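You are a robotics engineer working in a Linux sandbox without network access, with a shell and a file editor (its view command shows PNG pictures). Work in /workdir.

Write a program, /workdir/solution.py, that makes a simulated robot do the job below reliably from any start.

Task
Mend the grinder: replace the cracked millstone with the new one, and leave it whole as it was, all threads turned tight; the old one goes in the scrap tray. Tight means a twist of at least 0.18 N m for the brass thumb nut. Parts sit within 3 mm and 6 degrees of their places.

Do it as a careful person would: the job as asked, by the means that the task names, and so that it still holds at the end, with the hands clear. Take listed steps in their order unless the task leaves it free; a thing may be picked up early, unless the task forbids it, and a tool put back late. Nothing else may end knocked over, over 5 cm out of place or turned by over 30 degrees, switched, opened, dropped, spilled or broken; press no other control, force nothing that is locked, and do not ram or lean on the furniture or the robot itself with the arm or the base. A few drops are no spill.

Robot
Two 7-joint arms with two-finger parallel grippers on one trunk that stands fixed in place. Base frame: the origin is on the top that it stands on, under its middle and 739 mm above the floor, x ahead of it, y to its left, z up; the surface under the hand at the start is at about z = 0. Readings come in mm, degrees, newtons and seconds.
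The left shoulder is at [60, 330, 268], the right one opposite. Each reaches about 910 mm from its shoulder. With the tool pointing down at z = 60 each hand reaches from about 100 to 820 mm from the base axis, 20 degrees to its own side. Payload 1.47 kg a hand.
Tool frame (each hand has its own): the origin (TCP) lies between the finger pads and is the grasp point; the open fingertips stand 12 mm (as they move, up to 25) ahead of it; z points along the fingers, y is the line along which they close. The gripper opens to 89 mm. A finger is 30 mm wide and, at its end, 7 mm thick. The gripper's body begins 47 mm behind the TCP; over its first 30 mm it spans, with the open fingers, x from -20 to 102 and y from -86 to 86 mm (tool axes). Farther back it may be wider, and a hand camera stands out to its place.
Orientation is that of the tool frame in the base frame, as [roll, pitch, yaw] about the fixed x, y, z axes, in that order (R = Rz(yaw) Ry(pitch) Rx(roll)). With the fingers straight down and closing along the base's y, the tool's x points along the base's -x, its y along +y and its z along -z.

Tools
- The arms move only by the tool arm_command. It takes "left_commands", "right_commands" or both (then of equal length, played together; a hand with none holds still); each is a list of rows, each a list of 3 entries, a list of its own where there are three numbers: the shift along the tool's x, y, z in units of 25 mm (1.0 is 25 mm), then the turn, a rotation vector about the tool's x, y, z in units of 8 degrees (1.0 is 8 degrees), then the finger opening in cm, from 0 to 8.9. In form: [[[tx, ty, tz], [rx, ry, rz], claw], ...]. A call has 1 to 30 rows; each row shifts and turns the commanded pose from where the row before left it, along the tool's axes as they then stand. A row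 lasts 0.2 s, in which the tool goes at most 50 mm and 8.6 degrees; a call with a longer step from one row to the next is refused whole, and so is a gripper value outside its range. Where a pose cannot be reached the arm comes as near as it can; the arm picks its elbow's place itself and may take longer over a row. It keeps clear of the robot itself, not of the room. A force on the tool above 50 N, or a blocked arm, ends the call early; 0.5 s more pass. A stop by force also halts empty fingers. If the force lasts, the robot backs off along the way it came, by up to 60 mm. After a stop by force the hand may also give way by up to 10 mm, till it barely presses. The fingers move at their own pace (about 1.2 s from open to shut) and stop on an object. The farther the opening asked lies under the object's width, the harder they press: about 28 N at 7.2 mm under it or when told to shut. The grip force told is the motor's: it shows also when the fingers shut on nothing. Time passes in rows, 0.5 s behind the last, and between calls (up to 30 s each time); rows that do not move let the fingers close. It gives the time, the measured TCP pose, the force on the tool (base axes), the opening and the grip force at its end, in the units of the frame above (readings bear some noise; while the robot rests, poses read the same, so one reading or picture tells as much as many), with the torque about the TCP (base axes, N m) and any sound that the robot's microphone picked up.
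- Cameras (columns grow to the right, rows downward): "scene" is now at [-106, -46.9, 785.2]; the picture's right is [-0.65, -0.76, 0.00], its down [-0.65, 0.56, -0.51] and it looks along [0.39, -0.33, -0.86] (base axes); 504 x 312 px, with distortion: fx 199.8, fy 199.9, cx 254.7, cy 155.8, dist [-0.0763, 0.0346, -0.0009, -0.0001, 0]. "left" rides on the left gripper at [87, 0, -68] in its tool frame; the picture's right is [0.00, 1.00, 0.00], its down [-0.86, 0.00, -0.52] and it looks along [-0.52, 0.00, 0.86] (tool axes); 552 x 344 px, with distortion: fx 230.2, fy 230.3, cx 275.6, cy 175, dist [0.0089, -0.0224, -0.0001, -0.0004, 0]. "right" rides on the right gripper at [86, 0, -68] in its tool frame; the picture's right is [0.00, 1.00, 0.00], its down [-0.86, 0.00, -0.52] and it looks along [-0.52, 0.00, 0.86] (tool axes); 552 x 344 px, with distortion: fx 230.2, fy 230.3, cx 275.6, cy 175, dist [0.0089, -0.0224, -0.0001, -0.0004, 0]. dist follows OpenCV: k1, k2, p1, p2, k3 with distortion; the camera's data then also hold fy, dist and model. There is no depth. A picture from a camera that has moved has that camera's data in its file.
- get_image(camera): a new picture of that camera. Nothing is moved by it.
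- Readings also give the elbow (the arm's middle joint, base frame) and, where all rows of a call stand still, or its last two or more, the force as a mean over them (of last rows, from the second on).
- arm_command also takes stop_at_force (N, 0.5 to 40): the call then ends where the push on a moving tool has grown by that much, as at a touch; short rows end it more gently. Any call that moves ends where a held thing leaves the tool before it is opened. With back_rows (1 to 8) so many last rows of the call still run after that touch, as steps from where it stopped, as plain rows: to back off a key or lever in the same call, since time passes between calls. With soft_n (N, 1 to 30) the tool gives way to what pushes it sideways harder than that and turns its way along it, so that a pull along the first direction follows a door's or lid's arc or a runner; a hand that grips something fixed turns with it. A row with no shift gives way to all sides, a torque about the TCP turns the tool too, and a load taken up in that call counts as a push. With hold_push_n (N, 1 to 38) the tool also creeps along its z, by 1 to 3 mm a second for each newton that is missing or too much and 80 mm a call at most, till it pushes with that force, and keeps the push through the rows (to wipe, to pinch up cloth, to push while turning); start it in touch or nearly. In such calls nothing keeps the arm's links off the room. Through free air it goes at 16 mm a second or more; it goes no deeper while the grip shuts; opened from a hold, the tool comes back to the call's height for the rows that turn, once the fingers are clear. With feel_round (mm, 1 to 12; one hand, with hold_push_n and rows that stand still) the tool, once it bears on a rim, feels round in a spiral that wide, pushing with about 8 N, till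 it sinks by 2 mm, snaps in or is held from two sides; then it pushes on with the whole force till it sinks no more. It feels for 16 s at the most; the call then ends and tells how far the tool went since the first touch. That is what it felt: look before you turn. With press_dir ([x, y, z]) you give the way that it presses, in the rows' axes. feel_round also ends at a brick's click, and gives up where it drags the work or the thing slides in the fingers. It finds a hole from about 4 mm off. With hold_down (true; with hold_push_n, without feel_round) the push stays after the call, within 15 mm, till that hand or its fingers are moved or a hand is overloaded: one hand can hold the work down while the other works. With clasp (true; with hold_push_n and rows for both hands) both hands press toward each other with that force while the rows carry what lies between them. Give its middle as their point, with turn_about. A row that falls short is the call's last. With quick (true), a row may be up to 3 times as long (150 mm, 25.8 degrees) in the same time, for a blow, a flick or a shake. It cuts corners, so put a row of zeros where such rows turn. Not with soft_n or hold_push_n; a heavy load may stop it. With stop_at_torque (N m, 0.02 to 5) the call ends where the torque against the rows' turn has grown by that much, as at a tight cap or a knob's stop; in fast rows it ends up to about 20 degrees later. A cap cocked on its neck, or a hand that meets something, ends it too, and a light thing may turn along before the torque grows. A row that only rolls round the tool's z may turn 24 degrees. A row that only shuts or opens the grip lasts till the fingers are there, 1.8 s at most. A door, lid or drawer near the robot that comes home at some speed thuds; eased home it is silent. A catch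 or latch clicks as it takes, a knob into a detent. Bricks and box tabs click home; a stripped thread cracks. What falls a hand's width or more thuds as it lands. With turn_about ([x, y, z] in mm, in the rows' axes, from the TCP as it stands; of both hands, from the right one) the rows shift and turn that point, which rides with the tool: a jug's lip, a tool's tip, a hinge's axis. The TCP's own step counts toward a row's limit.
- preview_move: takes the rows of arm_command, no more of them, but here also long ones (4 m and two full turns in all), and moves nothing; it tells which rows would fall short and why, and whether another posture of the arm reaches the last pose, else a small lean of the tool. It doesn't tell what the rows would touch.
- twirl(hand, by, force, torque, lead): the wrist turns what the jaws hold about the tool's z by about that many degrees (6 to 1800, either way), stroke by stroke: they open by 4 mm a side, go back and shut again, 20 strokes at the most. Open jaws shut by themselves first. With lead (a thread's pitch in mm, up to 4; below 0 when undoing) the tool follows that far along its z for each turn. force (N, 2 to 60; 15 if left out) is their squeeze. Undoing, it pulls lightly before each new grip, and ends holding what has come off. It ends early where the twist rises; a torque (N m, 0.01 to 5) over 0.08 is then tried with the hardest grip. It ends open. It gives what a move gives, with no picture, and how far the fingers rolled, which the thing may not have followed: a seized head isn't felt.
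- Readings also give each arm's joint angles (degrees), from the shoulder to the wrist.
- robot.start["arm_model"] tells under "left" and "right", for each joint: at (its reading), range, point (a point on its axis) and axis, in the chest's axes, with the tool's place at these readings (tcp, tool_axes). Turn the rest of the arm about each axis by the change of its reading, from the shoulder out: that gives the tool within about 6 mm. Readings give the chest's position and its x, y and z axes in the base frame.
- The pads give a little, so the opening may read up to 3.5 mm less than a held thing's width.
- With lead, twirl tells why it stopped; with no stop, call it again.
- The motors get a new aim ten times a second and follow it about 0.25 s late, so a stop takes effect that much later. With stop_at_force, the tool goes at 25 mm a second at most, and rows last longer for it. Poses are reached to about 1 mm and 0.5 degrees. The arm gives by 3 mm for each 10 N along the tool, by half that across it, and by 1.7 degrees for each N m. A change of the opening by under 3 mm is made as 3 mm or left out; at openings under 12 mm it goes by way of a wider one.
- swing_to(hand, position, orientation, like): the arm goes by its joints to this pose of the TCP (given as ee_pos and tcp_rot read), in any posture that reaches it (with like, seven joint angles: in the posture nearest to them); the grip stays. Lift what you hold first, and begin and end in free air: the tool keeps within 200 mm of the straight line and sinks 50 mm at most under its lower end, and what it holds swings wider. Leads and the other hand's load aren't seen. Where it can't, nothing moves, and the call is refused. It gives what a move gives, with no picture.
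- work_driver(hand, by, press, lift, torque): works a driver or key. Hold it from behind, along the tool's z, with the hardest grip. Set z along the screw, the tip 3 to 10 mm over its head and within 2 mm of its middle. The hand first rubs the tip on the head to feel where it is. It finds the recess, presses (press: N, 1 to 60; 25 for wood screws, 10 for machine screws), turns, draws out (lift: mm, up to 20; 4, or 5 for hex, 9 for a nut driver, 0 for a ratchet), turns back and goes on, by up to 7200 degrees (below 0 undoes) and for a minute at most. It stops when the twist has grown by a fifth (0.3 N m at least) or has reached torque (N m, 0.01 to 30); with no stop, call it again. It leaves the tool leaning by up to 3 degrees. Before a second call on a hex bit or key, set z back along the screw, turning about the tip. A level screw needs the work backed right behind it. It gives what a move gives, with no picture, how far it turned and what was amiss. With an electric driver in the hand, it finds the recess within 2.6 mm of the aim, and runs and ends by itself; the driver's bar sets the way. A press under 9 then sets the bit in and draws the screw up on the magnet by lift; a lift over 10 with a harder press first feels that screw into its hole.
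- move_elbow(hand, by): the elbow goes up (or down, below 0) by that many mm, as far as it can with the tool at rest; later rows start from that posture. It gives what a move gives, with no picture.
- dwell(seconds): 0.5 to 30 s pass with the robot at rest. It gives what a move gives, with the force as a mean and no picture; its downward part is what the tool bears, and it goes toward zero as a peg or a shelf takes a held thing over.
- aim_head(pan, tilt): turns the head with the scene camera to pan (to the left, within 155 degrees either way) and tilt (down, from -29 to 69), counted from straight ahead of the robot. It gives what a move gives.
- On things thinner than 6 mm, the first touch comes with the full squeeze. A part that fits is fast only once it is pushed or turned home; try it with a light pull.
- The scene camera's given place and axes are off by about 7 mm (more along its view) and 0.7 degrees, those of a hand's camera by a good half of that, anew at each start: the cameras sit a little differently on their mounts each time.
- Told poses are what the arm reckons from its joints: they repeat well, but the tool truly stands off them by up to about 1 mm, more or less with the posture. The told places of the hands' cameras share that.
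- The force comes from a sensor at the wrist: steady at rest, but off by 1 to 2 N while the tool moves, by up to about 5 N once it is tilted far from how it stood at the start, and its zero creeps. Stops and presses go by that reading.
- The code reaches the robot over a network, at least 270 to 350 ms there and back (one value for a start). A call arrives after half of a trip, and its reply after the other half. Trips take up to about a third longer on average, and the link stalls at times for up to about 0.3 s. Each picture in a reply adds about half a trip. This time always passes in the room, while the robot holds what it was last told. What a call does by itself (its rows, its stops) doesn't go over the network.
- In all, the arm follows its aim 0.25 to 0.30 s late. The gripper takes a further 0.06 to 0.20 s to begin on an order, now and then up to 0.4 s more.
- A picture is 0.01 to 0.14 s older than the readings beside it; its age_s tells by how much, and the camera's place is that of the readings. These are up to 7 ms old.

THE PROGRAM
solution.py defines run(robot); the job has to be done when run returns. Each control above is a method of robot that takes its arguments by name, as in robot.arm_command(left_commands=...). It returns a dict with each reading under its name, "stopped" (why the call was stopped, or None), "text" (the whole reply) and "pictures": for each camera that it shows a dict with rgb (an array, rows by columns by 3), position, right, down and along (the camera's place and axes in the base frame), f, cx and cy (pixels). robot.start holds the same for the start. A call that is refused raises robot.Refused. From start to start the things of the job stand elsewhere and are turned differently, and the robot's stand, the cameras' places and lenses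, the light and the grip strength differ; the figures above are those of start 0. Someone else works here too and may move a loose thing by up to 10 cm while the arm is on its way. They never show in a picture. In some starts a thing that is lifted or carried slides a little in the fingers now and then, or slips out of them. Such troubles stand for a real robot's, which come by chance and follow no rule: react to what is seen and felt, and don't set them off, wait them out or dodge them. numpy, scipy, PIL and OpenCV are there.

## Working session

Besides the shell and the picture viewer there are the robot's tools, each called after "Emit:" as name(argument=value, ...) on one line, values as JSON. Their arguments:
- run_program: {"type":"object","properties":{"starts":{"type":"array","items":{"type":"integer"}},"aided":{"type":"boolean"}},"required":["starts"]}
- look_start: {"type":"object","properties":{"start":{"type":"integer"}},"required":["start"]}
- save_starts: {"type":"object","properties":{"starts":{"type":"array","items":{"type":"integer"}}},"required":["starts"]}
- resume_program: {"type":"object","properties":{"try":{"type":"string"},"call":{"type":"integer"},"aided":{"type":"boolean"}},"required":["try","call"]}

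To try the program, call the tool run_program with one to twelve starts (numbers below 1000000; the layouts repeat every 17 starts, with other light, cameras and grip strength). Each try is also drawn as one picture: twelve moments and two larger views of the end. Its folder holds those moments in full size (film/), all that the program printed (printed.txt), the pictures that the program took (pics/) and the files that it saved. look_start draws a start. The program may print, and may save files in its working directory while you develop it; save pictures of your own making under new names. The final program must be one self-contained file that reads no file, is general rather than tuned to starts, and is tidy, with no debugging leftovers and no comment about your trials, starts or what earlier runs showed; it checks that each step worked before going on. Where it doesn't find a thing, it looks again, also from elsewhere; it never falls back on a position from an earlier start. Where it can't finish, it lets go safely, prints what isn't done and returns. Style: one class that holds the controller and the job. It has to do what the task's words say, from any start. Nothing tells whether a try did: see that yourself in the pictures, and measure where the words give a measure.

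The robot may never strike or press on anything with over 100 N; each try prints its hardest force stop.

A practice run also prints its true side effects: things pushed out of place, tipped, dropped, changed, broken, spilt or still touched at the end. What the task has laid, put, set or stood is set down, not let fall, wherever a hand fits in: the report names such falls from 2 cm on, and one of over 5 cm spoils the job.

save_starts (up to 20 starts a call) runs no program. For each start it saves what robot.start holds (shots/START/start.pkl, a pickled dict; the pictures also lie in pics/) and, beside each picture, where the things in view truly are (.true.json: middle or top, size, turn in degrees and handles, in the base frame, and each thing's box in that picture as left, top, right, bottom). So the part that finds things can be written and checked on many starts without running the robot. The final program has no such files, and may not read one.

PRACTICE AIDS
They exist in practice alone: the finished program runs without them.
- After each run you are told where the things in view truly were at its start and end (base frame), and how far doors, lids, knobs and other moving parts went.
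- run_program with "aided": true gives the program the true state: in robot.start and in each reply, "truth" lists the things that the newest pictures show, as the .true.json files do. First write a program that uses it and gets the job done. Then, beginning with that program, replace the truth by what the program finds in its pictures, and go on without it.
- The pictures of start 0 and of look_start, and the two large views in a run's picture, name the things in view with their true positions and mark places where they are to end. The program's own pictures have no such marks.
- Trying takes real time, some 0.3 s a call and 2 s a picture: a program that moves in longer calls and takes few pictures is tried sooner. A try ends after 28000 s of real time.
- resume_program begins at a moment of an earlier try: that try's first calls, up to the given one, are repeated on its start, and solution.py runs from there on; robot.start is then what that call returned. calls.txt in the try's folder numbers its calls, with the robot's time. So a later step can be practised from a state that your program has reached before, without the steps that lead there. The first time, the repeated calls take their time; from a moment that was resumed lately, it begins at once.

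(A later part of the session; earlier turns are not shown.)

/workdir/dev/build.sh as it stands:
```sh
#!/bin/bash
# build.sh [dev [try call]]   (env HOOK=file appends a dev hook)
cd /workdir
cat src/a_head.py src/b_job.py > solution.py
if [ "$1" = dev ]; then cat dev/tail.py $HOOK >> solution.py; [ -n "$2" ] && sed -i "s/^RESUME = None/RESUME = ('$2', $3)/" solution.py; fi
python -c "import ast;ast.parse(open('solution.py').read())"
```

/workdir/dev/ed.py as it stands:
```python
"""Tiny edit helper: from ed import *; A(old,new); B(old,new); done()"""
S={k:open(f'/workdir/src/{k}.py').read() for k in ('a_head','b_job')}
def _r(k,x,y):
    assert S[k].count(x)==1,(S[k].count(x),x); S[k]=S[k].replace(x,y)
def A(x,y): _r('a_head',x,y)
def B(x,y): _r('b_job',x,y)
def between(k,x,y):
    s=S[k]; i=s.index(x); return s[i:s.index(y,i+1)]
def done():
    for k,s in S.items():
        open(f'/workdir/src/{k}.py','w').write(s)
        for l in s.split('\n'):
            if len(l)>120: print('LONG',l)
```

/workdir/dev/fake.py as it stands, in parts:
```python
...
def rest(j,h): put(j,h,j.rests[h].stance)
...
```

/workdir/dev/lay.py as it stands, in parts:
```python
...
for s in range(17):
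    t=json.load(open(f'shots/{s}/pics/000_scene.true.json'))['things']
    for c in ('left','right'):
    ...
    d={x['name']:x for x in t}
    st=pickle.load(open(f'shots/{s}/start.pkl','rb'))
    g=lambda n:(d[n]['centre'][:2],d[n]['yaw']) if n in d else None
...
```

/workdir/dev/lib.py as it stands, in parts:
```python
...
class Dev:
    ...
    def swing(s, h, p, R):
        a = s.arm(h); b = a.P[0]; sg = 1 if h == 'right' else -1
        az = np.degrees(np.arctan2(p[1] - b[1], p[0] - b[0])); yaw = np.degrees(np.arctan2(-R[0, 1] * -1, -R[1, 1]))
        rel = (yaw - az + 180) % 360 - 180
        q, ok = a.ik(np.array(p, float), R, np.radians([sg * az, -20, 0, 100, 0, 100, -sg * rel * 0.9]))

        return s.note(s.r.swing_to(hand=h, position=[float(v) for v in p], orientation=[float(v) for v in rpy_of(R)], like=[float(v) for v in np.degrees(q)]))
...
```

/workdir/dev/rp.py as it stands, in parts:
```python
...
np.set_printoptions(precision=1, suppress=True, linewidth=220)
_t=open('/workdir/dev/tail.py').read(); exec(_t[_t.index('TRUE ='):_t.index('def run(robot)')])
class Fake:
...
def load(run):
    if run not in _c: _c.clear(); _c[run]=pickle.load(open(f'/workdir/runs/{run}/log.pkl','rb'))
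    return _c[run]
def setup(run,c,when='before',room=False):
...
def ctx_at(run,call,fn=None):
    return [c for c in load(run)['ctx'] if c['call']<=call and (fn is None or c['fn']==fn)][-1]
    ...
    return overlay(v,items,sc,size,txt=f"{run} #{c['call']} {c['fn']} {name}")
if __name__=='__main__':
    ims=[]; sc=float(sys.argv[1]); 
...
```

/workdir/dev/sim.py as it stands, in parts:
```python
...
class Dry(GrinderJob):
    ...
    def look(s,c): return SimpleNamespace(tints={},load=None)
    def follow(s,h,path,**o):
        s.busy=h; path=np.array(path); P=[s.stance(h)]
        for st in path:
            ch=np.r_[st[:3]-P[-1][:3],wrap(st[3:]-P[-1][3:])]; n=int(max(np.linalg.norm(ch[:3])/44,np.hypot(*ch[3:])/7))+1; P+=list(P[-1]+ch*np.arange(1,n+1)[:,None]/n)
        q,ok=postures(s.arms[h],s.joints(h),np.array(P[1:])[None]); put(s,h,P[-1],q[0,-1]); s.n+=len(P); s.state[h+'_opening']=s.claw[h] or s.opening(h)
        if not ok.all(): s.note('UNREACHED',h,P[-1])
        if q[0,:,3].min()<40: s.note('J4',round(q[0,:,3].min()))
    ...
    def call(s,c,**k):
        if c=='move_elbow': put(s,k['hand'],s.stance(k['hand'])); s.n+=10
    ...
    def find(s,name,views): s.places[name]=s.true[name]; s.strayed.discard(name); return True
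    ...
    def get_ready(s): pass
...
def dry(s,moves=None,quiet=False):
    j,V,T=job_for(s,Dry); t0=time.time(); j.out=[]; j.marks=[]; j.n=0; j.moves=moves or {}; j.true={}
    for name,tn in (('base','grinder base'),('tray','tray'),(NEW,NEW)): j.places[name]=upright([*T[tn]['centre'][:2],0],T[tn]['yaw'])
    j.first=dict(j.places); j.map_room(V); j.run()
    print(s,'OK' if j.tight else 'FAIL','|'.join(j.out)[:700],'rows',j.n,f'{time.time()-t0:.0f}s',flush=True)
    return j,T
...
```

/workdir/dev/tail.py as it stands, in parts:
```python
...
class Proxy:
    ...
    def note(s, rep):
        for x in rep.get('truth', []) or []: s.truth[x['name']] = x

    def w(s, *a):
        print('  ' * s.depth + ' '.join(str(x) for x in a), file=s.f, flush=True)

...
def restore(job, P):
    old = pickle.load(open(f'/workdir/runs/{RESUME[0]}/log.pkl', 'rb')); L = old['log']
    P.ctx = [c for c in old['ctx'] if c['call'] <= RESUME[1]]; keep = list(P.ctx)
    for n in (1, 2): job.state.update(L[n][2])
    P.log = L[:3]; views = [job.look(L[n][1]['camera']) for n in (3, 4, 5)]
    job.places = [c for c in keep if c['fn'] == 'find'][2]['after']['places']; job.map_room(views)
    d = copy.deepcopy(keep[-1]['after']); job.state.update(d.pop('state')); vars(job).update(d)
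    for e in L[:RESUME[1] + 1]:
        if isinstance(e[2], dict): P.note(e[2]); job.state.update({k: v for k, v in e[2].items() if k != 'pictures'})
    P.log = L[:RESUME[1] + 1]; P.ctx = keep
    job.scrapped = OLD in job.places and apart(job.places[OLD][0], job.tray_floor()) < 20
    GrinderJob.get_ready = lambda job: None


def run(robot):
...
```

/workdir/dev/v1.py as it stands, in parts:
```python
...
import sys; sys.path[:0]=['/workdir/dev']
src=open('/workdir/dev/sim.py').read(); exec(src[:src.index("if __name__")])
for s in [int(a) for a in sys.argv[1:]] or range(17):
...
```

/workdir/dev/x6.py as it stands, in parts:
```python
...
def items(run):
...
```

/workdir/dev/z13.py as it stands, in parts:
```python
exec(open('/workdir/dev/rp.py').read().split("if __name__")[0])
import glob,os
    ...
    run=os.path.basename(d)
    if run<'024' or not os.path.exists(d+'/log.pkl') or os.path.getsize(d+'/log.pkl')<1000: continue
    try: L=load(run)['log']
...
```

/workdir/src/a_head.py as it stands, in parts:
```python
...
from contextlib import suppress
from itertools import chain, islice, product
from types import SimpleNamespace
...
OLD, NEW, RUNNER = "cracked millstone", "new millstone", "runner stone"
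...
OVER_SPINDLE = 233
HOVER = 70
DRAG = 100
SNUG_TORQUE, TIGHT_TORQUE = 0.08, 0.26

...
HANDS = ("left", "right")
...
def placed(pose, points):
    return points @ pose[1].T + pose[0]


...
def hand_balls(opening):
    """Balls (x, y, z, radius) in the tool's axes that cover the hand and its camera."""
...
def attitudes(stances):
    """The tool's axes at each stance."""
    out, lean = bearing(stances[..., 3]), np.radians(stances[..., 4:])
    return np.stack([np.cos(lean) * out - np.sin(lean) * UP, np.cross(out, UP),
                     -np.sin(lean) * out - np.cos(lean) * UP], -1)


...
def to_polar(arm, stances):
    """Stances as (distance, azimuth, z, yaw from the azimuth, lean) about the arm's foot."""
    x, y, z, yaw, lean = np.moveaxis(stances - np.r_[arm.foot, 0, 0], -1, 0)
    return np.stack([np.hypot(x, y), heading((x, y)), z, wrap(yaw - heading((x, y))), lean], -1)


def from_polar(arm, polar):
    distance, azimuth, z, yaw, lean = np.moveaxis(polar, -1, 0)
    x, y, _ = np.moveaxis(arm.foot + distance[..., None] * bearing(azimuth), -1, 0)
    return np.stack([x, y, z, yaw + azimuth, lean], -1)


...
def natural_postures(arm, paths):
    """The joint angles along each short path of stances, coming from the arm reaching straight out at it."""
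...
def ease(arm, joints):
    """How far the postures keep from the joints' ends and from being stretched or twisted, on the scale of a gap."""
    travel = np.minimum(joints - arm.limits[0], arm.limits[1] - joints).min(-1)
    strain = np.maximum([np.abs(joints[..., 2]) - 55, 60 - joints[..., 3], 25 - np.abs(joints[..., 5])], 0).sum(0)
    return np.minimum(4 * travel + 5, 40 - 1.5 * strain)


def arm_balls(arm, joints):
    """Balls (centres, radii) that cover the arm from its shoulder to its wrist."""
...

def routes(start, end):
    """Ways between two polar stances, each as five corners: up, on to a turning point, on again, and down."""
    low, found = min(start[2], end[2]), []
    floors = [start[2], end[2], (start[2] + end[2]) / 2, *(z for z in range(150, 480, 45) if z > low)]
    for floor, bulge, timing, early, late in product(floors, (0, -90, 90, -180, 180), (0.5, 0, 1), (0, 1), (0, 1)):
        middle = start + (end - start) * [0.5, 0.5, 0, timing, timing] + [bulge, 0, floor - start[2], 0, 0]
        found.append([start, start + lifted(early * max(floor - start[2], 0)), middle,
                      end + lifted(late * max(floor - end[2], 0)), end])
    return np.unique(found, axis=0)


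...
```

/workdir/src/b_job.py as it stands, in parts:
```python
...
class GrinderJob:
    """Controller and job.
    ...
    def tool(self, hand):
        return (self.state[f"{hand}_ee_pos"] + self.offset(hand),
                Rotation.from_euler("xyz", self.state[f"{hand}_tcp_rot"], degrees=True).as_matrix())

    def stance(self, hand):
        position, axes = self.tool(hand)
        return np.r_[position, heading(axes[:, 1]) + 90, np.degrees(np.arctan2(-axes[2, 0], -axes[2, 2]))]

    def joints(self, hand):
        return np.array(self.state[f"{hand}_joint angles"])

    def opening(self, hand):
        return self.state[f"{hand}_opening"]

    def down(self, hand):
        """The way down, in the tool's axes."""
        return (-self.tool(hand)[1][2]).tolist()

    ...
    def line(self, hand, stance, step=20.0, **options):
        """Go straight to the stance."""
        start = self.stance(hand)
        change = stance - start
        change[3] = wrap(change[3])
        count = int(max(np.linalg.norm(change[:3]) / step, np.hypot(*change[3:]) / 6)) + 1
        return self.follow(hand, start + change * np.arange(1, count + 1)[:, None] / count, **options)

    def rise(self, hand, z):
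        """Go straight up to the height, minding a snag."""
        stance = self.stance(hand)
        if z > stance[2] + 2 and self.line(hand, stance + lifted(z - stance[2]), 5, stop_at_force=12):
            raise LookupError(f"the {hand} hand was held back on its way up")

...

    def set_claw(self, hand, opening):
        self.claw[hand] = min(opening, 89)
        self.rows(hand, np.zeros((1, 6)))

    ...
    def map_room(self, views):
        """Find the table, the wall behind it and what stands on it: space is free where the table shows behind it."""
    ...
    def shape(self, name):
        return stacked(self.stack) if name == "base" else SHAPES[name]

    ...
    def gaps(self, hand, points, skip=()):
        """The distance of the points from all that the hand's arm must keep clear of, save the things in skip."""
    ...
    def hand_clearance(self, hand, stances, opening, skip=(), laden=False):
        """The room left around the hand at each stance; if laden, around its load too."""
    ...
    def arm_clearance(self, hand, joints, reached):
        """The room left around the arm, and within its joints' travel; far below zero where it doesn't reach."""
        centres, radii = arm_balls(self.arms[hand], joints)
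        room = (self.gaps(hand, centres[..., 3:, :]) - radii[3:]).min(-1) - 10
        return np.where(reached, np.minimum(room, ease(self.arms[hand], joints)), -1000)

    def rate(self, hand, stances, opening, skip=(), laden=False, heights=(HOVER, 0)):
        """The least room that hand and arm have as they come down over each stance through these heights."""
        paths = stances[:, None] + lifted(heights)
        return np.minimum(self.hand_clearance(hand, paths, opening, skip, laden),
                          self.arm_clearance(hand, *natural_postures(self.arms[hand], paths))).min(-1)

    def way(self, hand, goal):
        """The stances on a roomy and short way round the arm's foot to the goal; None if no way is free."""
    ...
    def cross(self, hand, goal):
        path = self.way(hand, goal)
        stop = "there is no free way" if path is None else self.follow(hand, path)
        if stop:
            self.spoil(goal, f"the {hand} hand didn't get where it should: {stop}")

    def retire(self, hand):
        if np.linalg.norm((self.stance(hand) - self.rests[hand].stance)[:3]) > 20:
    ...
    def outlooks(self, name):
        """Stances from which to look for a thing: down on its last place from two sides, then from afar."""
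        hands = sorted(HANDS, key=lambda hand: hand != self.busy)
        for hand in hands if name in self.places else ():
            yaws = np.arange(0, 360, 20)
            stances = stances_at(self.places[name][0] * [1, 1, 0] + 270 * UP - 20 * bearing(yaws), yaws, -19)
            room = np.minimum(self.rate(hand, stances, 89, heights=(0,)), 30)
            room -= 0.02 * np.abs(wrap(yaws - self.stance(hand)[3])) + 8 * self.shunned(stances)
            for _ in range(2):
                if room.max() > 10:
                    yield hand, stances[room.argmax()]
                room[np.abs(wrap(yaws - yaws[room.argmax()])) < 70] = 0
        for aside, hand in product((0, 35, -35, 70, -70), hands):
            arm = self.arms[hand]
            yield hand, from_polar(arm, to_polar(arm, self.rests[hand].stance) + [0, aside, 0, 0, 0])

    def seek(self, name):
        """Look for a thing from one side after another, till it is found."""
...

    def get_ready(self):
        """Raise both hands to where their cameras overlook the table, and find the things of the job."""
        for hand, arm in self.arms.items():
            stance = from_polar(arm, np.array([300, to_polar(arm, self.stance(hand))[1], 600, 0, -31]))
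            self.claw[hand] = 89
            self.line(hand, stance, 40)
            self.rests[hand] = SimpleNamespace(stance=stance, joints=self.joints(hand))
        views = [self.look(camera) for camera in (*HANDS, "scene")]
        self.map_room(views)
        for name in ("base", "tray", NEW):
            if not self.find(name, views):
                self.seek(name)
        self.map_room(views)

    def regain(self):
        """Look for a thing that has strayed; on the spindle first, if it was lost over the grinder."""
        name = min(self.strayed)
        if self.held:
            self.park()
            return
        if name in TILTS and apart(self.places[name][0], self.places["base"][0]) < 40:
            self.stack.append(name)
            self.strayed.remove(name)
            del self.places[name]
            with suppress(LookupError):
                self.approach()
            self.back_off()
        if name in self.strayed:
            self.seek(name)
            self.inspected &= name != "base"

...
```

```bash
cd /workdir && export OMP_NUM_THREADS=1 OPENBLAS_NUM_THREADS=1 && cat > dev/z14.py <<'E'
exec(open('/workdir/dev/rp.py').read().split("if __name__")[0])
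import glob,json
np.set_printoptions(precision=0)
R=[]
for d in glob.glob('/workdir/shots/*/start.pkl'):
    n=int(d.split('/')[-2]); s=pickle.load(open(d,'rb')); j=GrinderJob(Fake(s))
    if n<200: continue
    T=json.load(open(d.replace('start.pkl','pics/000_scene.true.json'))); T=T if isinstance(T,list) else T.get('things',T)
    nut=[t['centre'][:2] for t in T if 'nut' in t['name']]
    txt=f'{n%17:2d} {n} '+str(np.round(nut[0]).astype(int) if nut else '')
    for h in HANDS:
        p=to_polar(j.arms[h],j.stance(h)); q=j.joints(h)
        txt+=f' {h[0]} '+' '.join(f'{x:.0f}' for x in p[:4])
        nat=abs(q[2])<35 and abs(q[4])<20 and np.sign(q[6])==-np.sign(p[3])
        if not nat: txt+=' ODD '+str(q.astype(int))
    R.append(txt)
print('\n'.join(sorted(R)))
E
python dev/z14.py
```

```text
 0 204 [ 201 -194] l 446 -55 380 -125 ODD [  44   -5    9   97    1   87 -126] r 328 -19 399 -161
 0 221 [ 201 -194] l 421 -52 476 -128 ODD [  45   -4    5   79    0  104 -128] r 268 -14 380 -166
 0 238 [ 201 -194] l 449 -55 442 -125 ODD [  50   -1    4   82    0   98 -125] r 324 -29 392 -151
 0 255 [ 201 -194] l 453 -55 478 -125 ODD [  51    3    4   71    0  105 -124] r 307 -23 435 -158
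 1 205 [205 120] l 273 -21 432 -159 ODD [  77  -45  -29  112  -21  107 -130] r 412 38 444 142
 1 222 [205 120] l 327 -12 386 -168 ODD [  76  -42  -39  115  -25   98 -139] r 386 35 457 145
 1 239 [205 120] l 267 -20 398 -160 ODD [  57  -43  -21  121  -14   99 -140] r 383 35 428 145
 1 256 [205 120] l 303 -25 400 -155 ODD [  66  -37  -26  117  -15   97 -136] r 397 36 404 144
 2 206 [ 166 -159] l 458 -56 378 -124 ODD [  54   -3    1   95    0   87 -124] r 394 -28 396 -152
 2 223 [ 166 -159] l 434 -53 458 -127 ODD [  49   -3    3   82    0  100 -126] r 265 -25 395 -155
 2 240 [ 166 -159] l 485 -47 403 -133 ODD [  37    3   10   83    0   92 -132] r 346 -22 450 -158
 2 257 [ 166 -159] l 439 -54 458 -126 ODD [  46   -2    7   81    0  100 -126] r 374 -37 460 -143
 3 207 [ 201 -194] l 462 -56 426 -124 ODD [  52    0    4   84    0   95 -123] r 336 -20 395 -160
 3 224 [ 201 -194] l 422 -52 458 -128 ODD [  46   -5    5   84    0  100 -128] r 359 -22 436 -158
 3 241 [ 202 -194] l 440 -54 460 -126 ODD [  41   -1   11   80    0  101 -126] r 282 -24 405 -156
 3 258 [ 201 -194] l 461 -56 419 -124 ODD [  48    0    7   86    0   94 -123] r 212 12 470 168
 4 208 [ 201 -124] l 470 -45 388 -135 ODD [  33    0   11   90    0   89 -134] r 393 -19 385 -161
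 4 225 [ 201 -124] l 483 -47 421 -133 ODD [  40    4    6   80    0   95 -132] r 385 -21 425 -159
 4 242 [ 201 -124] l 484 -47 410 -133 ODD [  37    3   10   82    0   93 -132] r 290 -17 462 -163
 4 259 [ 201 -124] l 452 -55 423 -125 ODD [  51   -2    4   87    0   95 -124] r 218 13 428 167
 5 209 [ 201 -124] l 518 -51 382 -129 ODD [  40    9   12   79   -2   90 -127] r 215 12 429 168
 5 226 [ 201 -124] l 446 -55 396 -126 ODD [  46   -4    7   94    0   90 -126] r 250 -19 419 -161
 5 243 [ 201 -124] l 456 -56 396 -124 ODD [  49   -2    6   92    0   90 -124] r 395 -28 431 -152
 6 210 [ 255 -130] l 458 -56 461 -124 ODD [  55    2    0   75    0  102 -124] r 373 -25 401 -155
 6 227 [ 255 -130] l 467 -57 401 -123 ODD [  50    0    6   88    0   91 -123] r 315 -18 388 -162
 6 244 [ 255 -130] l 468 -57 464 -123 ODD [  56    4    0   71    0  103 -122] r 319 -20 414 -160
 7 211 [ 166 -159] l 427 -52 466 -128 ODD [  42   -4    9   81    0  102 -128] r 275 -28 424 -152
 7 228 [ 166 -159] l 492 -48 418 -132 ODD [  43    5    4   78    0   95 -131] r 400 -29 454 -151
 7 245 [ 166 -159] l 426 -52 453 -128 ODD [  48   -5    3   85    0  100 -127] r 334 -13 389 -167
 8 212 [265 131] l 401 67 444 113 ODD [-88 -11  17  92   3  98 109] r 443 54 460 126
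 8 229 [265 131] l 313 2 380 178 ODD [  56  -43  -35  118  -23   97 -154] r 448 55 478 125
 8 246 [265 131] l 342 21 400 159 ODD [-54 -27  23 112  10  93 147] r 463 44 396 136
 9 213 [ 201 -124] l 483 -47 402 -133 ODD [  40    3    6   84    0   92 -133] r 361 -24 397 -156
 9 230 [ 201 -124] l 454 -56 458 -125 ODD [  51    1    4   77    0  101 -124] r 398 -29 384 -151
 9 247 [ 201 -124] l 478 -46 425 -134 ODD [  40    3    6   80    0   96 -133] r 211 12 465 168
10 214 [ 237 -159] l 511 -50 484 -130 ODD [  45   20    8   46   -3  113 -128] r 393 -23 398 -157
10 231 [ 237 -159] l 514 -51 435 -129 ODD [  56   12   -7   66    1  100 -130] r 388 -19 418 -161
10 248 [ 237 -159] l 453 -55 439 -125 ODD [  50    0    4   83    0   97 -124] r 395 -19 381 -161
11 215 [205 120] l 319 -27 453 -153 ODD [  70  -30  -27  103  -13  103 -136] r 369 33 434 147
11 232 [205 120] l 284 -22 394 -158 ODD [  62  -40  -24  120  -15   97 -137] r 381 48 481 132
11 249 [205 120] l 317 -27 410 -153 ODD [  67  -33  -26  113  -14   97 -136] r 398 36 424 144
12 216 [155 170] l 381 36 458 144 ODD [-50 -13  11  92   2 100 141] r 469 45 396 135
12 233 [155 170] l 224 22 468 158 ODD [-54 -42  14 109  10 111 140] r 439 54 436 126
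12 250 [155 170] l 302 13 463 167 ODD [-60 -33  27 102  15 106 147] r 482 47 421 133
13 200 [205 120] l 291 -23 459 -157 ODD [  58  -32  -20  105  -11  105 -142] r 468 32 403 148
13 217 [205 120] l 317 -26 419 -154 ODD [  55  -30  -18  111   -9   97 -142] r 383 35 459 145
13 234 [205 120] l 332 -28 454 -152 ODD [  75  -28  -30  101  -14  103 -135] r 416 39 480 141
13 251 [205 120] l 271 -21 379 -159 ODD [  58  -43  -22  124  -15   96 -139] r 399 37 402 143
14 201 [ 201 -124] l 475 -46 435 -134 ODD [  42    3    3   78    0   98 -134] r 303 -12 416 -168
14 218 [ 201 -124] l 472 -45 401 -135 ODD [  39    0    6   87    0   91 -134] r 352 -19 447 -161
14 235 [ 201 -124] l 452 -55 406 -125 ODD [  48   -3    6   91    0   92 -125] r 367 -24 417 -156
14 252 [ 201 -124] l 451 -55 388 -125 ODD [  44   -4   10   95    0   88 -125] r 308 -21 400 -159
15 202 [166 -88] l 481 -47 414 -133 ODD [  36    3   10   82    0   94 -133] r 385 -29 456 -151
15 219 [166 -88] l 443 -54 476 -126 ODD [  52    0    2   74    0  104 -125] r 365 -35 458 -145
15 236 [166 -88] l 512 -50 462 -130 ODD [  55   15   -6   57    1  106 -130] r 344 -29 389 -151
15 253 [166 -88] l 515 -51 354 -129 ODD [  47    7    3   86    0   85 -128] r 304 -23 374 -157
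16 203 [155 170] l 366 17 401 163 ODD [-52 -23  26 108   9  92 152] r 447 55 444 125
16 220 [155 170] l 400 22 416 158 ODD [-42 -13  17  99   4  93 154] r 472 45 431 135
16 237 [155 170] l 300 20 435 160 ODD [-56 -33  22 109  12 101 144] r 444 54 398 126
16 254 [155 170] l 362 25 458 155 ODD [-53 -18  20  96   6 101 147] r 454 55 461 125
```

```bash
cd /workdir && export OMP_NUM_THREADS=1 OPENBLAS_NUM_THREADS=1 && PYTHONPATH=dev python - <<'E'
from ed import *
A('''def routes(start, end):''','''def overlook(arm, azimuth):
    """The high stance at this azimuth in which the hand's camera looks straight down."""
    return from_polar(arm, np.array([300, azimuth, 600, 0, -31]))


def routes(start, end):''')
B('''    def set_claw(self, hand, opening):''','''    def swing(self, hand, stance):
        """Go through free air to the stance by the joints, which also undoes a twisted posture."""
        self.busy = hand
        return self.call("swing_to", hand=hand, position=stance[:3].tolist(),
                         orientation=Rotation.from_matrix(attitudes(stance)).as_euler("xyz", degrees=True).tolist(),
                         like=natural_postures(self.arms[hand], stance[None, None])[0][0, 0].tolist())

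    def set_claw(self, hand, opening):''')
B('''        path = self.way(hand, goal)
        stop =''','''        path = self.way(hand, goal)
        if path is None and ease(self.arms[hand], self.joints(hand)) < 5:
            self.rise(hand, FREE_AIR)
            self.swing(hand, self.rests[hand].stance)
            path = self.way(hand, goal)
        stop =''')
A('''HOVER = 70
''','''HOVER = 70
FREE_AIR = 400
''')
B('''        for aside, hand in product((0, 35, -35, 70, -70), hands):
            arm = self.arms[hand]
            yield hand, from_polar(arm, to_polar(arm, self.rests[hand].stance) + [0, aside, 0, 0, 0])
''','''        for outward, hand in product((-50, -15, 20, -85, 55, 90), hands):
            yield hand, overlook(self.arms[hand], outward * np.sign(self.arms[hand].foot[1]))
''')
B(between('b_job','''    def get_ready(self):''','''    def regain(self):'''),
'''    def get_ready(self):
        """Raise both hands to where their cameras overlook the table, and find the things of the job."""
        for hand, arm in self.arms.items():
            stance = overlook(arm, to_polar(arm, self.stance(hand))[1])
            self.claw[hand] = 89
            if self.swing(hand, stance) or self.opening(hand) < 85:
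                self.line(hand, stance, 40)
            self.rests[hand] = SimpleNamespace(stance=stance, joints=self.joints(hand))
        views = [self.look(camera) for camera in (*HANDS, "scene")]
        self.map_room(views)
        missing = [name for name in ("base", "tray", NEW) if not self.find(name, views)]
        for hand in HANDS:
            self.stand_aside(hand)
        for name in missing:
            self.seek(name)
        self.map_room(views)

    def stand_aside(self, hand):
        """Turn the raised arm outward, as far as there is room, and make that its place of rest."""
        arm, side = self.arms[hand], np.sign(self.arms[hand].foot[1])
        azimuths = side * np.arange(side * to_polar(arm, self.stance(hand))[1] + 10, 30, 10)
        stances = [overlook(arm, azimuth) for azimuth in azimuths]
        stances = list(takewhile(lambda stance: self.rate(hand, stance[None], 89, heights=(0,)) > 25, stances))
        if stances:
            self.follow(hand, stances)
            self.rests[hand] = SimpleNamespace(stance=self.stance(hand), joints=self.joints(hand))

''')
A("from itertools import chain, islice, product","from itertools import chain, islice, product, takewhile")
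done()
E
python - <<'E'
s=open('/workdir/dev/tail.py').read()
s=s.replace("""    for n in (1, 2): job.state.update(L[n][2])
    P.log = L[:3]; views = [job.look(L[n][1]['camera']) for n in (3, 4, 5)]""","""    n0 = [e[0] for e in L].index('get_image')
    for n in range(1, n0): job.state.update(L[n][2])
    P.log = L[:n0]; views = [job.look(L[n][1]['camera']) for n in range(n0, n0 + 3)]""")
open('/workdir/dev/tail.py','w').write(s)
s=open('/workdir/dev/sim.py').read()
s=s.replace("j.map_room(V); j.run()","j.map_room(V); [j.stand_aside(h) for h in HANDS]; j.note(*[round(to_polar(j.arms[h],j.stance(h))[1]) for h in HANDS]); j.run()")
open('/workdir/dev/sim.py','w').write(s)
E
cat > dev/h4.py <<'E'
def HOOK(job, P):
    """Stop after the next take_off has been parked."""
    f0 = GrinderJob.park
    def f(self):
        f0(self); P.w('JOINTS', self.joints(self.busy)); raise RuntimeError('test over')
    GrinderJob.park = f
E
HOOK=dev/h4.py dev/build.sh dev 030_start106 119; grep -n "^119\|^ *119" runs/030_start106/calls.txt | cut -c1-100; python dev/sim.py | cut -c1-110
```

```text
119:119 293.0 s get_image
0 OK -14 -35|right 0|set crac r 38 tray rows 1288 6s
1 OK 24 -23|left 30|set crac l 38 tray rows 1286 5s
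2 OK -15 -29|right 0|set crac r 38 tray rows 1285 6s
3 OK -15 -26|right 0|set crac r 38 tray rows 1398 5s
4 OK -5 -28|right 0|set crac r 38 tray rows 1304 5s
5 OK -4 -30|right 0|set crac r 38 tray|grip new  r 28.0 room -3|grip new  r 28.0 room -3|grip new  r 28.0 room
6 OK 27 -22|right 0|set crac r 38 tray rows 1205 5s
7 OK -14 -30|right 0|set crac r 38 tray rows 1301 5s
8 OK 67 -27|left 0|set crac l 38 tray rows 1304 5s
9 OK 5 -31|right 0|set crac r 38 tray|grip new  r 19.0 room 17|grip new  r 19.0 room 17|set new  r 19  rows 13
10 OK -5 -36|right 0|set crac r 38 tray rows 1251 5s
11 OK 22 -27|left 30|set crac l 38 tray rows 1295 6s
12 OK 24 -23|left 30|set crac l 38 tray rows 1358 5s
13 OK 26 -26|left 30|set crac l 38 tray rows 1309 4s
14 OK -4 -28|right 0|set crac r 38 tray rows 1351 5s
15 OK -6 -20|right 0|set crac r 38 tray rows 1258 6s
16 OK 22 -24|left 30|set crac l 38 tray rows 1367 5s
```

Emit:
resume_program(try="030_start106", call=119, aided=true)

```text
start 106: the program ran to its end; ended at 373 s after 51 calls; force stops 0; side effects: none; picture: runs/034_start106/film.png
truly, at the start (base frame, mm): new millstone middle [424.0, -214.0, 9.0], turned 140.0 degrees; grey runner stone middle [201.0, -124.0, 112.0], turned -45.0 degrees; stone cover middle [201.0, -124.0, 116.0], turned -45.0 degrees; grinder hopper middle [201.0, -124.0, 163.0], turned -45.0 degrees; grinder crank middle [228.0, -150.0, 219.0], turned -45.0 degrees; brass thumb nut middle [201.0, -124.0, 219.0], turned -45.0 degrees; scrap top [302.0, -368.0, 4.0], turned -38.0 degrees; grinder base middle [201.0, -124.0, 109.0], turned -45.0 degrees; grinder leaflet middle [623.0, -106.0, 133.0], turned -51.0 degrees; scrap tray middle [302.0, -368.0, 11.0], turned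 -38.0 degrees
truly, at the end (base frame, mm): new millstone middle [424.0, -214.0, 9.0], turned 140.0 degrees; grey runner stone middle [202.0, -124.0, 112.0], turned -45.0 degrees; stone cover middle [202.0, -124.0, 116.0], turned -45.0 degrees; grinder hopper middle [370.0, 129.0, 28.0], turned 0.0 degrees; grinder crank middle [199.0, 62.0, 20.0], turned -77.0 degrees; brass thumb nut middle [281.0, 39.0, 8.0], turned -9.0 degrees; scrap top [302.0, -368.0, 4.0], turned -38.0 degrees; grinder base middle [202.0, -124.0, 109.0], turned -45.0 degrees; grinder leaflet middle [623.0, -106.0, 133.0], turned -51.0 degrees
Stopped, as the right hand was held back on its way up. Not done: the new millstone isn't on the grinder; the hopper isn't on the grinder; the crank isn't on the grinder; the nut isn't on the grinder; the cracked millstone isn't in the tray.
calls 171 time 372.9 cpu 14 tight False #121 right hand was held back on its way up|#123 right hand was held back on its way up|#125 right hand was held back on its way up|#127 right hand was held back on its way up|#129 right hand was held back on its way up|#131 right hand was held back on its way
```

```bash
cd /workdir; head -12 runs/034_start106/log.txt | cut -c1-200; export OMP_NUM_THREADS=1 OPENBLAS_NUM_THREADS=1; python - <<'E'
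exec(open('/workdir/dev/rp.py').read().split("if __name__")[0])
L=load('034_start106')['log']
for k in (121,122,123): print(k,L[k][0],L[k][2]['right_ee_pos'],L[k][2]['right_joint angles'],[l for l in L[k][2]['text'].split('\n') if l and not l.startswith(('left_','right_','chest','head','time','truth'))])
E
```

```text
#3 pic left
= mount left [ 84.7   0.5 -65. ] 1.0 {'s': 0.87, 'f': 1.0}
#4 pic right
= mount right [ 87.6  -0.6 -67.2] 0.97 {'s': 0.95, 'f': 0.97}
#5 pic scene
> take_off cover
  > approach 
    #120 301s cmd r n=28 stop_at_force=12 [369.4 130.  265.8] [101.   39.3   0.2] F [ 0.3 -0.4 -0.4] Tz -0.02 op 88.8 
    #121 303s cmd r n=27 stop_at_force=12 [369.4 128.5 273. ] [101.   38.9  -0.1] F [ 0.3 -0.5 -0.4] Tz -0.02 op 88.8 
    !! approach LookupError('the right hand was held back on its way up') 
> back_off 
  #122 304s cmd r n=1 [369.4 128.5 273. ] [101.   38.9  -0.1] F [ 0.4 -0.3 -0.5] Tz -0.03 op 88.8 
121 arm_command [369.4, 128.5, 273.0] [-105.3, -60.8, 144.2, 23.8, 0.8, 126.7, -52.7] ['right hand out of reach, approached as far as the arm can: row 2 (row 2: the arm is stretched; short by 4.0 mm and 0.0 degrees)', "right joints allow a turn about the tool's z of: [230.0, -130.0]"]
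122 arm_command [369.4, 128.5, 273.0] [-105.3, -60.8, 144.2, 23.9, 0.8, 126.7, -52.7] ["right joints allow a turn about the tool's z of: [230.0, -130.0]"]
123 arm_command [369.4, 128.1, 277.3] [-105.5, -60.8, 144.0, 23.1, 0.8, 127.2, -53.0] ['right hand out of reach, approached as far as the arm can: row 2 (row 2: the arm is stretched; short by 5.0 mm and 0.0 degrees)', "right joints allow a turn about the tool's z of: [230.0, -130.0]"]
```

```bash
cd /workdir && export OMP_NUM_THREADS=1 OPENBLAS_NUM_THREADS=1 && PYTHONPATH=dev python - <<'E'
from ed import *
B('''            self.rise(hand, FREE_AIR)
            self.swing(hand, self.rests[hand].stance)
''','''            self.untwist(hand)
''')
B('''    def cross(self, hand, goal):''','''    def untwist(self, hand):
        """Bring an arm that has got into a twisted posture up into free air, and swing it to its place of rest."""
        distance, azimuth, z, yaw, lean = to_polar(self.arms[hand], self.stance(hand))
        corners = np.array([(distance, azimuth, max(z, 260), yaw, lean), (300, azimuth, FREE_AIR + 80, yaw, lean)])
        self.follow(hand, from_polar(self.arms[hand], corners))
        if self.stance(hand)[2] > FREE_AIR:
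            self.swing(hand, self.rests[hand].stance)

    def cross(self, hand, goal):''')
done()
E
HOOK=dev/h4.py dev/build.sh dev 030_start106 119
```

```text
(no output)
```

Emit:
resume_program(try="030_start106", call=119, aided=true)

```text
start 106: the program ran to its end; ended at 341 s after 27 calls; force stops 0; side effects: none; picture: runs/035_start106/film.png
truly, at the start (base frame, mm): new millstone middle [424.0, -214.0, 9.0], turned 140.0 degrees; grey runner stone middle [201.0, -124.0, 112.0], turned -45.0 degrees; stone cover middle [201.0, -124.0, 116.0], turned -45.0 degrees; grinder hopper middle [201.0, -124.0, 163.0], turned -45.0 degrees; grinder crank middle [228.0, -150.0, 219.0], turned -45.0 degrees; brass thumb nut middle [201.0, -124.0, 219.0], turned -45.0 degrees; scrap top [302.0, -368.0, 4.0], turned -38.0 degrees; grinder base middle [201.0, -124.0, 109.0], turned -45.0 degrees; grinder leaflet middle [623.0, -106.0, 133.0], turned -51.0 degrees; scrap tray middle [302.0, -368.0, 11.0], turned -38.0 degrees
truly, at the end (base frame, mm): new millstone middle [424.0, -214.0, 9.0], turned 140.0 degrees; grey runner stone middle [202.0, -124.0, 112.0], turned -45.0 degrees; stone cover middle [202.0, -124.0, 116.0], turned -45.0 degrees; grinder hopper middle [370.0, 129.0, 28.0], turned 0.0 degrees; grinder crank middle [199.0, 62.0, 20.0], turned -77.0 degrees; brass thumb nut middle [281.0, 39.0, 8.0], turned -9.0 degrees; scrap top [302.0, -368.0, 4.0], turned -38.0 degrees; grinder base middle [202.0, -124.0, 109.0], turned -45.0 degrees
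Stopped, as the right hand didn't get where it should: there is no free way. Not done: the new millstone isn't on the grinder; the hopper isn't on the grinder; the crank isn't on the grinder; the nut isn't on the grinder; the cracked millstone isn't in the tray.
calls 147 time 341.3 cpu 14 tight False #120 right hand didn't get where it should: there is no free way|#121 right hand didn't get where it should: there is no free way|#122 right hand didn't get where it should: there is no free way|#123 right hand didn't get where it should: there is no free way|
```

```bash
cd /workdir && sed -n 6,14p runs/035_start106/log.txt | cut -c1-250; export OMP_NUM_THREADS=1 OPENBLAS_NUM_THREADS=1; python - <<'E'
exec(open('/workdir/dev/rp.py').read().split("if __name__")[0])
L=load('035_start106')['log']
for k in (120,121,122): 
    print(k,L[k][0],L[k][2] if isinstance(L[k][2],str) else (L[k][2]['right_ee_pos'],L[k][2]['right_joint angles'],[l for l in L[k][2]['text'].split('\n') if l and not l.startswith(('left_','right_','chest','head','time','truth'))]))
E
```

```text
> take_off cover
  > approach 
    #120 299s cmd r n=11 [288.5  11.7 384. ] [101.   39.1   0.3] F [ 0.4 -0.6 -0.3] Tz -0.03 op 88.8 
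    !! approach LookupError("the right hand didn't get where it should: there is no free way") 
> back_off 
  #121 301s cmd r n=1 [288.6  11.7 383.5] [101.   39.2   0.2] F [ 0.4 -0.3 -0.4] Tz -0.03 op 88.8 
> take_off cover
  > approach 
    !! approach LookupError("the right hand didn't get where it should: there is no free way") 
120 arm_command ([288.5, 11.7, 384.0], [-90.0, -94.1, 21.9, 68.6, 58.0, 150.3, -120.7], ['right hand out of reach, approached as far as the arm can: row 8 (row 8: the arm would meet the other arm; short by 21.0 mm and 0.0 degrees)', "right joints allow a turn about the tool's z of: [20.0, 0.0]"])
121 arm_command ([288.6, 11.7, 383.5], [-90.0, -94.1, 22.0, 68.5, 57.9, 150.3, -120.7], ["right joints allow a turn about the tool's z of: [20.0, 0.0]"])
122 arm_command ([288.6, 11.7, 383.5], [-90.0, -94.1, 22.0, 68.5, 57.9, 150.3, -120.7], ["right joints allow a turn about the tool's z of: [20.0, 0.0]"])
```

```bash
cd /workdir && export OMP_NUM_THREADS=1 OPENBLAS_NUM_THREADS=1; python - <<'E'
exec(open('/workdir/dev/rp.py').read().split("if __name__")[0])
for run in ('030_start106','030_start102','030_start108'):
    c=ctx_at(run,5); j,v,r=setup(run,c,'after',True); arm=j.arms['left']; print(j.room.wall)
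    S=np.array([overlook(arm,a) for a in range(-55,40,10)])
    J,ok=natural_postures(arm,S[:,None]); print(j.hand_clearance('left',S,89),j.arm_clearance('left',J,ok)[:,0],ease(arm,J)[:,0])
    c,rr=arm_balls(arm,J[-2,0]); print(c[3:6], j.gaps('left',c[3:])-rr[3:])
E
```

```text
(array([0.7, 0.7, 0. ]), np.float64(572.7563567457838))
[202.1 212.7 165.9 122.5  83.7  42.7   4.7 -24.9 -45.4 -56.1] [40.  40.  40.  40.  40.  40.  40.  39.1 27.8 17.7] [40. 40. 40. 40. 40. 40. 40. 40. 40. 40.]
[[ -5.7 299.4 397.9]
 [-38.4 284.1 463. ]
 [-71.2 268.9 528.1]] [ 48.7 102.9 166.4 192.2 226.2 273.6 209.7 140.9  37.8]
(array([0.7, 0.7, 0. ]), np.float64(523.7824020628369))
[ 203.1  162.9  116.2   72.9   34.3   -6.9  -44.6  -74.   -94.1 -104.4] [ 40.   40.   40.   40.   40.   40.   17.5  -4.5 -20.7 -30.6] [40. 40. 40. 40. 40. 40. 40. 40. 40. 40.]
[[ -5.5 299.5 398.2]
 [-38.3 284.2 463.2]
 [-71.1 268.9 528.3]] [151.3 163.5 186.4 188.3 222.2 230.5 161.6  92.7 -10.7]
(array([ 1., -0., -0.]), np.float64(770.0))
[217.5 265.7 312.7 357.5 357.5 355.1 355.1 357.5 357.5 357.5] [40. 40. 40. 40. 40. 40. 40. 40. 40. 40.] [40. 40. 40. 40. 40. 40. 40. 40. 40. 40.]
[[ -5.6 299.4 398.2]
 [-38.3 284.1 463.3]
 [-71.1 268.8 528.3]] [217.5 204.  191.4 192.8 230.  280.9 339.5 404.9 458. ]
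```

```bash
cd /workdir && export OMP_NUM_THREADS=1 OPENBLAS_NUM_THREADS=1 && PYTHONPATH=dev python - <<'E'
from ed import *
A("FREE_AIR = 400","FREE_AIR = 370")
B("FREE_AIR + 80","FREE_AIR + 60")
done()
s=open('/workdir/dev/sim.py').read()
s=s.replace("        if not ok.all(): s.note('UNREACHED'","""        o=HANDS[h=='left']; c,r=arm_balls(s.arms[h],q[0]); c2,r2=arm_balls(s.arms[o],s.joints(o)); b=hand_balls(89)[-9:]
        s.gap=min(getattr(s,'gap',999),(np.linalg.norm(c[:,3:,None]-np.vstack([c2,placed(s.tool(o),b[:,:3])]),axis=-1)-r[3:,None]-np.r_[r2,b[:,3]]).min())
        if not ok.all(): s.note('UNREACHED'""")
s=s.replace("j.note(*[round(to_polar","j.gap=999; j.note(*[round(to_polar").replace("'OK' if j.tight else 'FAIL',","'OK' if j.tight else 'FAIL','gap',round(j.gap),")
open('/workdir/dev/sim.py','w').write(s)
s=open('/workdir/dev/h4.py').read()
open('/workdir/dev/h4.py','w').write(s+"    job.stand_aside('left'); job.busy = 'right'\n")
E
HOOK=dev/h4.py dev/build.sh dev 030_start106 119; python dev/sim.py | cut -c1-50
```

```text
0 OK gap 203 -14 -35|right 0|set crac r 38 tray ro
1 OK gap 85 24 -23|left 30|set crac l 38 tray rows
2 OK gap 79 -15 -29|right 0|set crac r 38 tray row
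3 OK gap 135 -15 -26|right 0|set crac r 38 tray ro
4 OK gap 128 -5 -28|right 0|set crac r 38 tray row
5 OK gap 89 -4 -30|right 0|set crac r 38 tray|grip
6 OK gap 167 27 -22|right 0|set crac r 38 tray row
7 OK gap 134 -14 -30|right 0|set crac r 38 tray ro
8 OK gap 90 67 -27|left 0|set crac l 38 tray rows 
9 OK gap 130 5 -31|right 0|set crac r 38 tray|grip
10 OK gap 74 -5 -36|right 0|set crac r 38 tray row
11 OK gap 60 22 -27|left 30|set crac l 38 tray row
12 OK gap 56 24 -23|left 30|set crac l 38 tray row
13 OK gap 105 26 -26|left 30|set crac l 38 tray ro
14 OK gap 74 -4 -28|right 0|set crac r 38 tray row
15 OK gap 164 -6 -20|right 0|set crac r 38 tray ro
16 OK gap 94 22 -24|left 30|set crac l 38 tray row
```

Emit:
resume_program(try="030_start106", call=119, aided=true)

```text
start 106: the program ran to its end; ended at 357 s after 19 calls; force stops 0; side effects: none; picture: runs/036_start106/film.png
truly, at the start (base frame, mm): new millstone middle [424.0, -214.0, 9.0], turned 140.0 degrees; grey runner stone middle [201.0, -124.0, 112.0], turned -45.0 degrees; stone cover middle [201.0, -124.0, 116.0], turned -45.0 degrees; grinder hopper middle [201.0, -124.0, 163.0], turned -45.0 degrees; grinder crank middle [228.0, -150.0, 219.0], turned -45.0 degrees; brass thumb nut middle [201.0, -124.0, 219.0], turned -45.0 degrees; scrap top [302.0, -368.0, 4.0], turned -38.0 degrees; grinder base middle [201.0, -124.0, 109.0], turned -45.0 degrees; grinder leaflet middle [623.0, -106.0, 133.0], turned -51.0 degrees; scrap tray middle [302.0, -368.0, 11.0], turned -38.0 degrees
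truly, at the end (base frame, mm): new millstone middle [424.0, -214.0, 9.0], turned 140.0 degrees; grey runner stone middle [202.0, -124.0, 112.0], turned -45.0 degrees; stone cover middle [520.0, -379.0, 31.0], turned -107.0 degrees; grinder hopper middle [370.0, 129.0, 28.0], turned 0.0 degrees; grinder crank middle [199.0, 62.0, 20.0], turned -77.0 degrees; brass thumb nut middle [281.0, 39.0, 8.0], turned -9.0 degrees; cracked millstone middle [202.0, -124.0, 94.0], turned -45.0 degrees; scrap top [302.0, -368.0, 4.0], turned -38.0 degrees
Stopped, as test over. Not done: the new millstone isn't on the grinder; the cover isn't on the grinder; the hopper isn't on the grinder; the crank isn't on the grinder; the nut isn't on the grinder; the cracked millstone isn't in the tray.
calls 139 time 356.7 cpu 4 tight False
```

```bash
cd /workdir && sed -n 6,16p runs/036_start106/log.txt | cut -c1-200; grep JOINTS runs/036_start106/log.txt; export OMP_NUM_THREADS=1 OPENBLAS_NUM_THREADS=1; python - <<'E'
exec(open('/workdir/dev/rp.py').read().split("if __name__")[0])
L=load('036_start106')['log']
for k in (121,122,123): 
    print(k,L[k][0],L[k][2] if isinstance(L[k][2],str) else (L[k][2]['right_ee_pos'],L[k][2]['right_joint angles']))
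E
```

```text
#120 297s cmd l n=10 [359.7 305.7 599.8] [ -4.6 -30.9   0.3] F [-0.3  0.6 -1.6] Tz -0.04 op 88.8 
> take_off cover
  > approach 
    #121 301s cmd r n=10 [225.7 -81.1 429.3] [101.3  39.1   0.5] F [ 0.2 -0.2 -0.4] Tz -0.01 op 88.8 
    #122 305s swing_to r  [ 329.8 -461.3  600.5] [-25.8 -30.8   0.1] F [ 0.5 -0.4 -0.6] Tz 0.01 op 88.8 
    #123 310s cmd r n=19 [ 203.7 -123.   280.9] [55.4 37.9  0.2] F [-0.3 -0.4  0. ] Tz 0.0 op 88.8 
    #124 pic right
    = locate_base base at [ 202.2 -123.    -0.2] yaw -44.6 tilt 0.0 ERR [ 0.9  0.4 -0.2] true yaw -45.0 tilt 0 {'s': 0.61, 'f': 0.56}  0.2s
    #125 316s cmd r n=22 stop_at_force=4.0 [ 203.6 -122.6  180.3] [55.3 37.9  0.2] F [ 0.1 -0.5 -0.2] Tz -0.03 op 88.8 
    #126 pic right
    = locate_base base at [ 202.2 -122.1   -0.1] yaw -44.9 tilt 0.0 ERR [ 1.6  0.9 -0.1] true yaw -45.0 tilt 0 {'s': 0.75, 'f': 0.68}  0.2s
JOINTS [-16.6  39.1  14.4  81.6  -6.6  98.8   5.4]
121 arm_command ([225.7, -81.1, 429.3], [-64.2, 7.7, 142.0, 92.6, -23.8, 128.5, -30.5])
122 swing_to ([329.8, -461.3, 600.5], [-26.7, -39.0, 0.2, 97.6, 0.5, 90.6, -0.6])
123 arm_command ([203.7, -123.0, 280.9], [7.6, -15.8, 43.1, 120.9, 4.9, 108.5, -9.5])
```

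```bash
cd /workdir && export OMP_NUM_THREADS=1 OPENBLAS_NUM_THREADS=1 && PYTHONPATH=dev python - <<'E'
from ed import *
B(between('b_job','''        rest, balls = self.rests[other]''','''        things = [(self.shape(name), pose)'''),
'''        rest = self.rests[other]
        centres, radii = arm_balls(self.arms[other], rest.joints)
        head = np.outer(np.linspace(0.1, 1, 14), self.robot.start["pictures"]["scene"]["position"])
        centres = np.vstack([centres, placed((rest.stance[:3], attitudes(rest.stance)), IDLE_HAND[:, :3]), head])
        gaps = np.minimum(gaps, (cdist(flat, centres) - np.r_[radii + 20, IDLE_HAND[:, 3], [45] * len(head)]).min(1))
''')
A('''HAND_CAMERA = ''','''# Balls (x, y, z, radius) in its tool's axes that keep the working arm well away from the resting hand.
IDLE_HAND = np.array([(0, 0, -10, 100), (25, 0, -75, 130), (0, 0, -170, 90)])
HAND_CAMERA = ''')
done()
E
sed -i 's/b=hand_balls(89)\[-9:\]/b=hand_balls(89)/' dev/sim.py dev/z13.py; sed -i "s/run<'024'/run<'030' or run>'031'/" dev/z13.py;  python dev/z13.py | head -12; python dev/sim.py | cut -c1-60;  cat > dev/h5.py <<'E'
def HOOK(job, P):
    """Stop after the first close look at the grinder."""
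    f0 = GrinderJob.inspect
    def f(self):
        f0(self); P.w('JOINTS', [r.joints for r in self.rests.values()]); self.tight = True
    GrinderJob.inspect = f
E
HOOK=dev/h5.py dev/build.sh dev
```

```text
253
030_start106 112 r n 22 dt 8.8 other -13 head 116 elbow err 122 min|j2| 0 jerr 144 j3 11 j4 61
030_start107 126 r n 24 dt 10.0 other -10 head 115 elbow err 160 min|j2| 2 jerr 136 j3 6 j4 70
030_start111 223 r n 21 dt 7.2 other -20 head 111 elbow err 371 min|j2| 2 jerr 96 j3 25 j4 61
030_start111 241 r n 25 dt 7.5 other 59 head 101 elbow err 203 min|j2| 9 jerr 70 j3 126 j4 120
other gap -99 20 9 3
other gap 20 40 5 0
other gap 40 60 19 1
other gap 60 80 24 0
other gap 80 120 63 0
other gap 120 999 133 0
head gap -99 20 1 0
0 OK gap 133 -14 -35|right 0|set crac r 38 tray rows 1288 6s
1 OK gap 85 24 -23|left 30|set crac l 38 tray rows 1286 5s
2 OK gap 79 -15 -29|right 0|set crac r 38 tray rows 1285 5s
3 OK gap 92 -15 -26|right 0|set crac r 38 tray rows 1398 6s
4 OK gap 122 -5 -28|right 0|set crac r 38 tray rows 1304 5s
5 OK gap 89 -4 -30|right 0|set crac r 38 tray|grip new  r 28
6 OK gap 167 27 -22|right 0|set crac r 38 tray rows 1205 6s
7 OK gap 102 -14 -30|right 0|set crac r 38 tray rows 1301 5s
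8 OK gap 90 67 -27|left 0|set crac l 38 tray rows 1304 6s
9 OK gap 130 5 -31|right 0|set crac r 38 tray|grip new  r 19
10 OK gap 74 -5 -36|right 0|set crac r 38 tray rows 1251 6s
11 OK gap 60 22 -27|left 30|set crac l 38 tray rows 1295 6s
12 OK gap 56 24 -23|left 30|set crac l 38 tray rows 1358 5s
13 OK gap 105 26 -26|left 30|set crac l 38 tray rows 1309 4s
14 OK gap 74 -4 -28|right 0|set crac r 38 tray rows 1351 5s
15 OK gap 96 -6 -20|right 0|set crac r 38 tray rows 1258 5s
16 OK gap 94 22 -24|left 30|set crac l 38 tray rows 1367 5s
```

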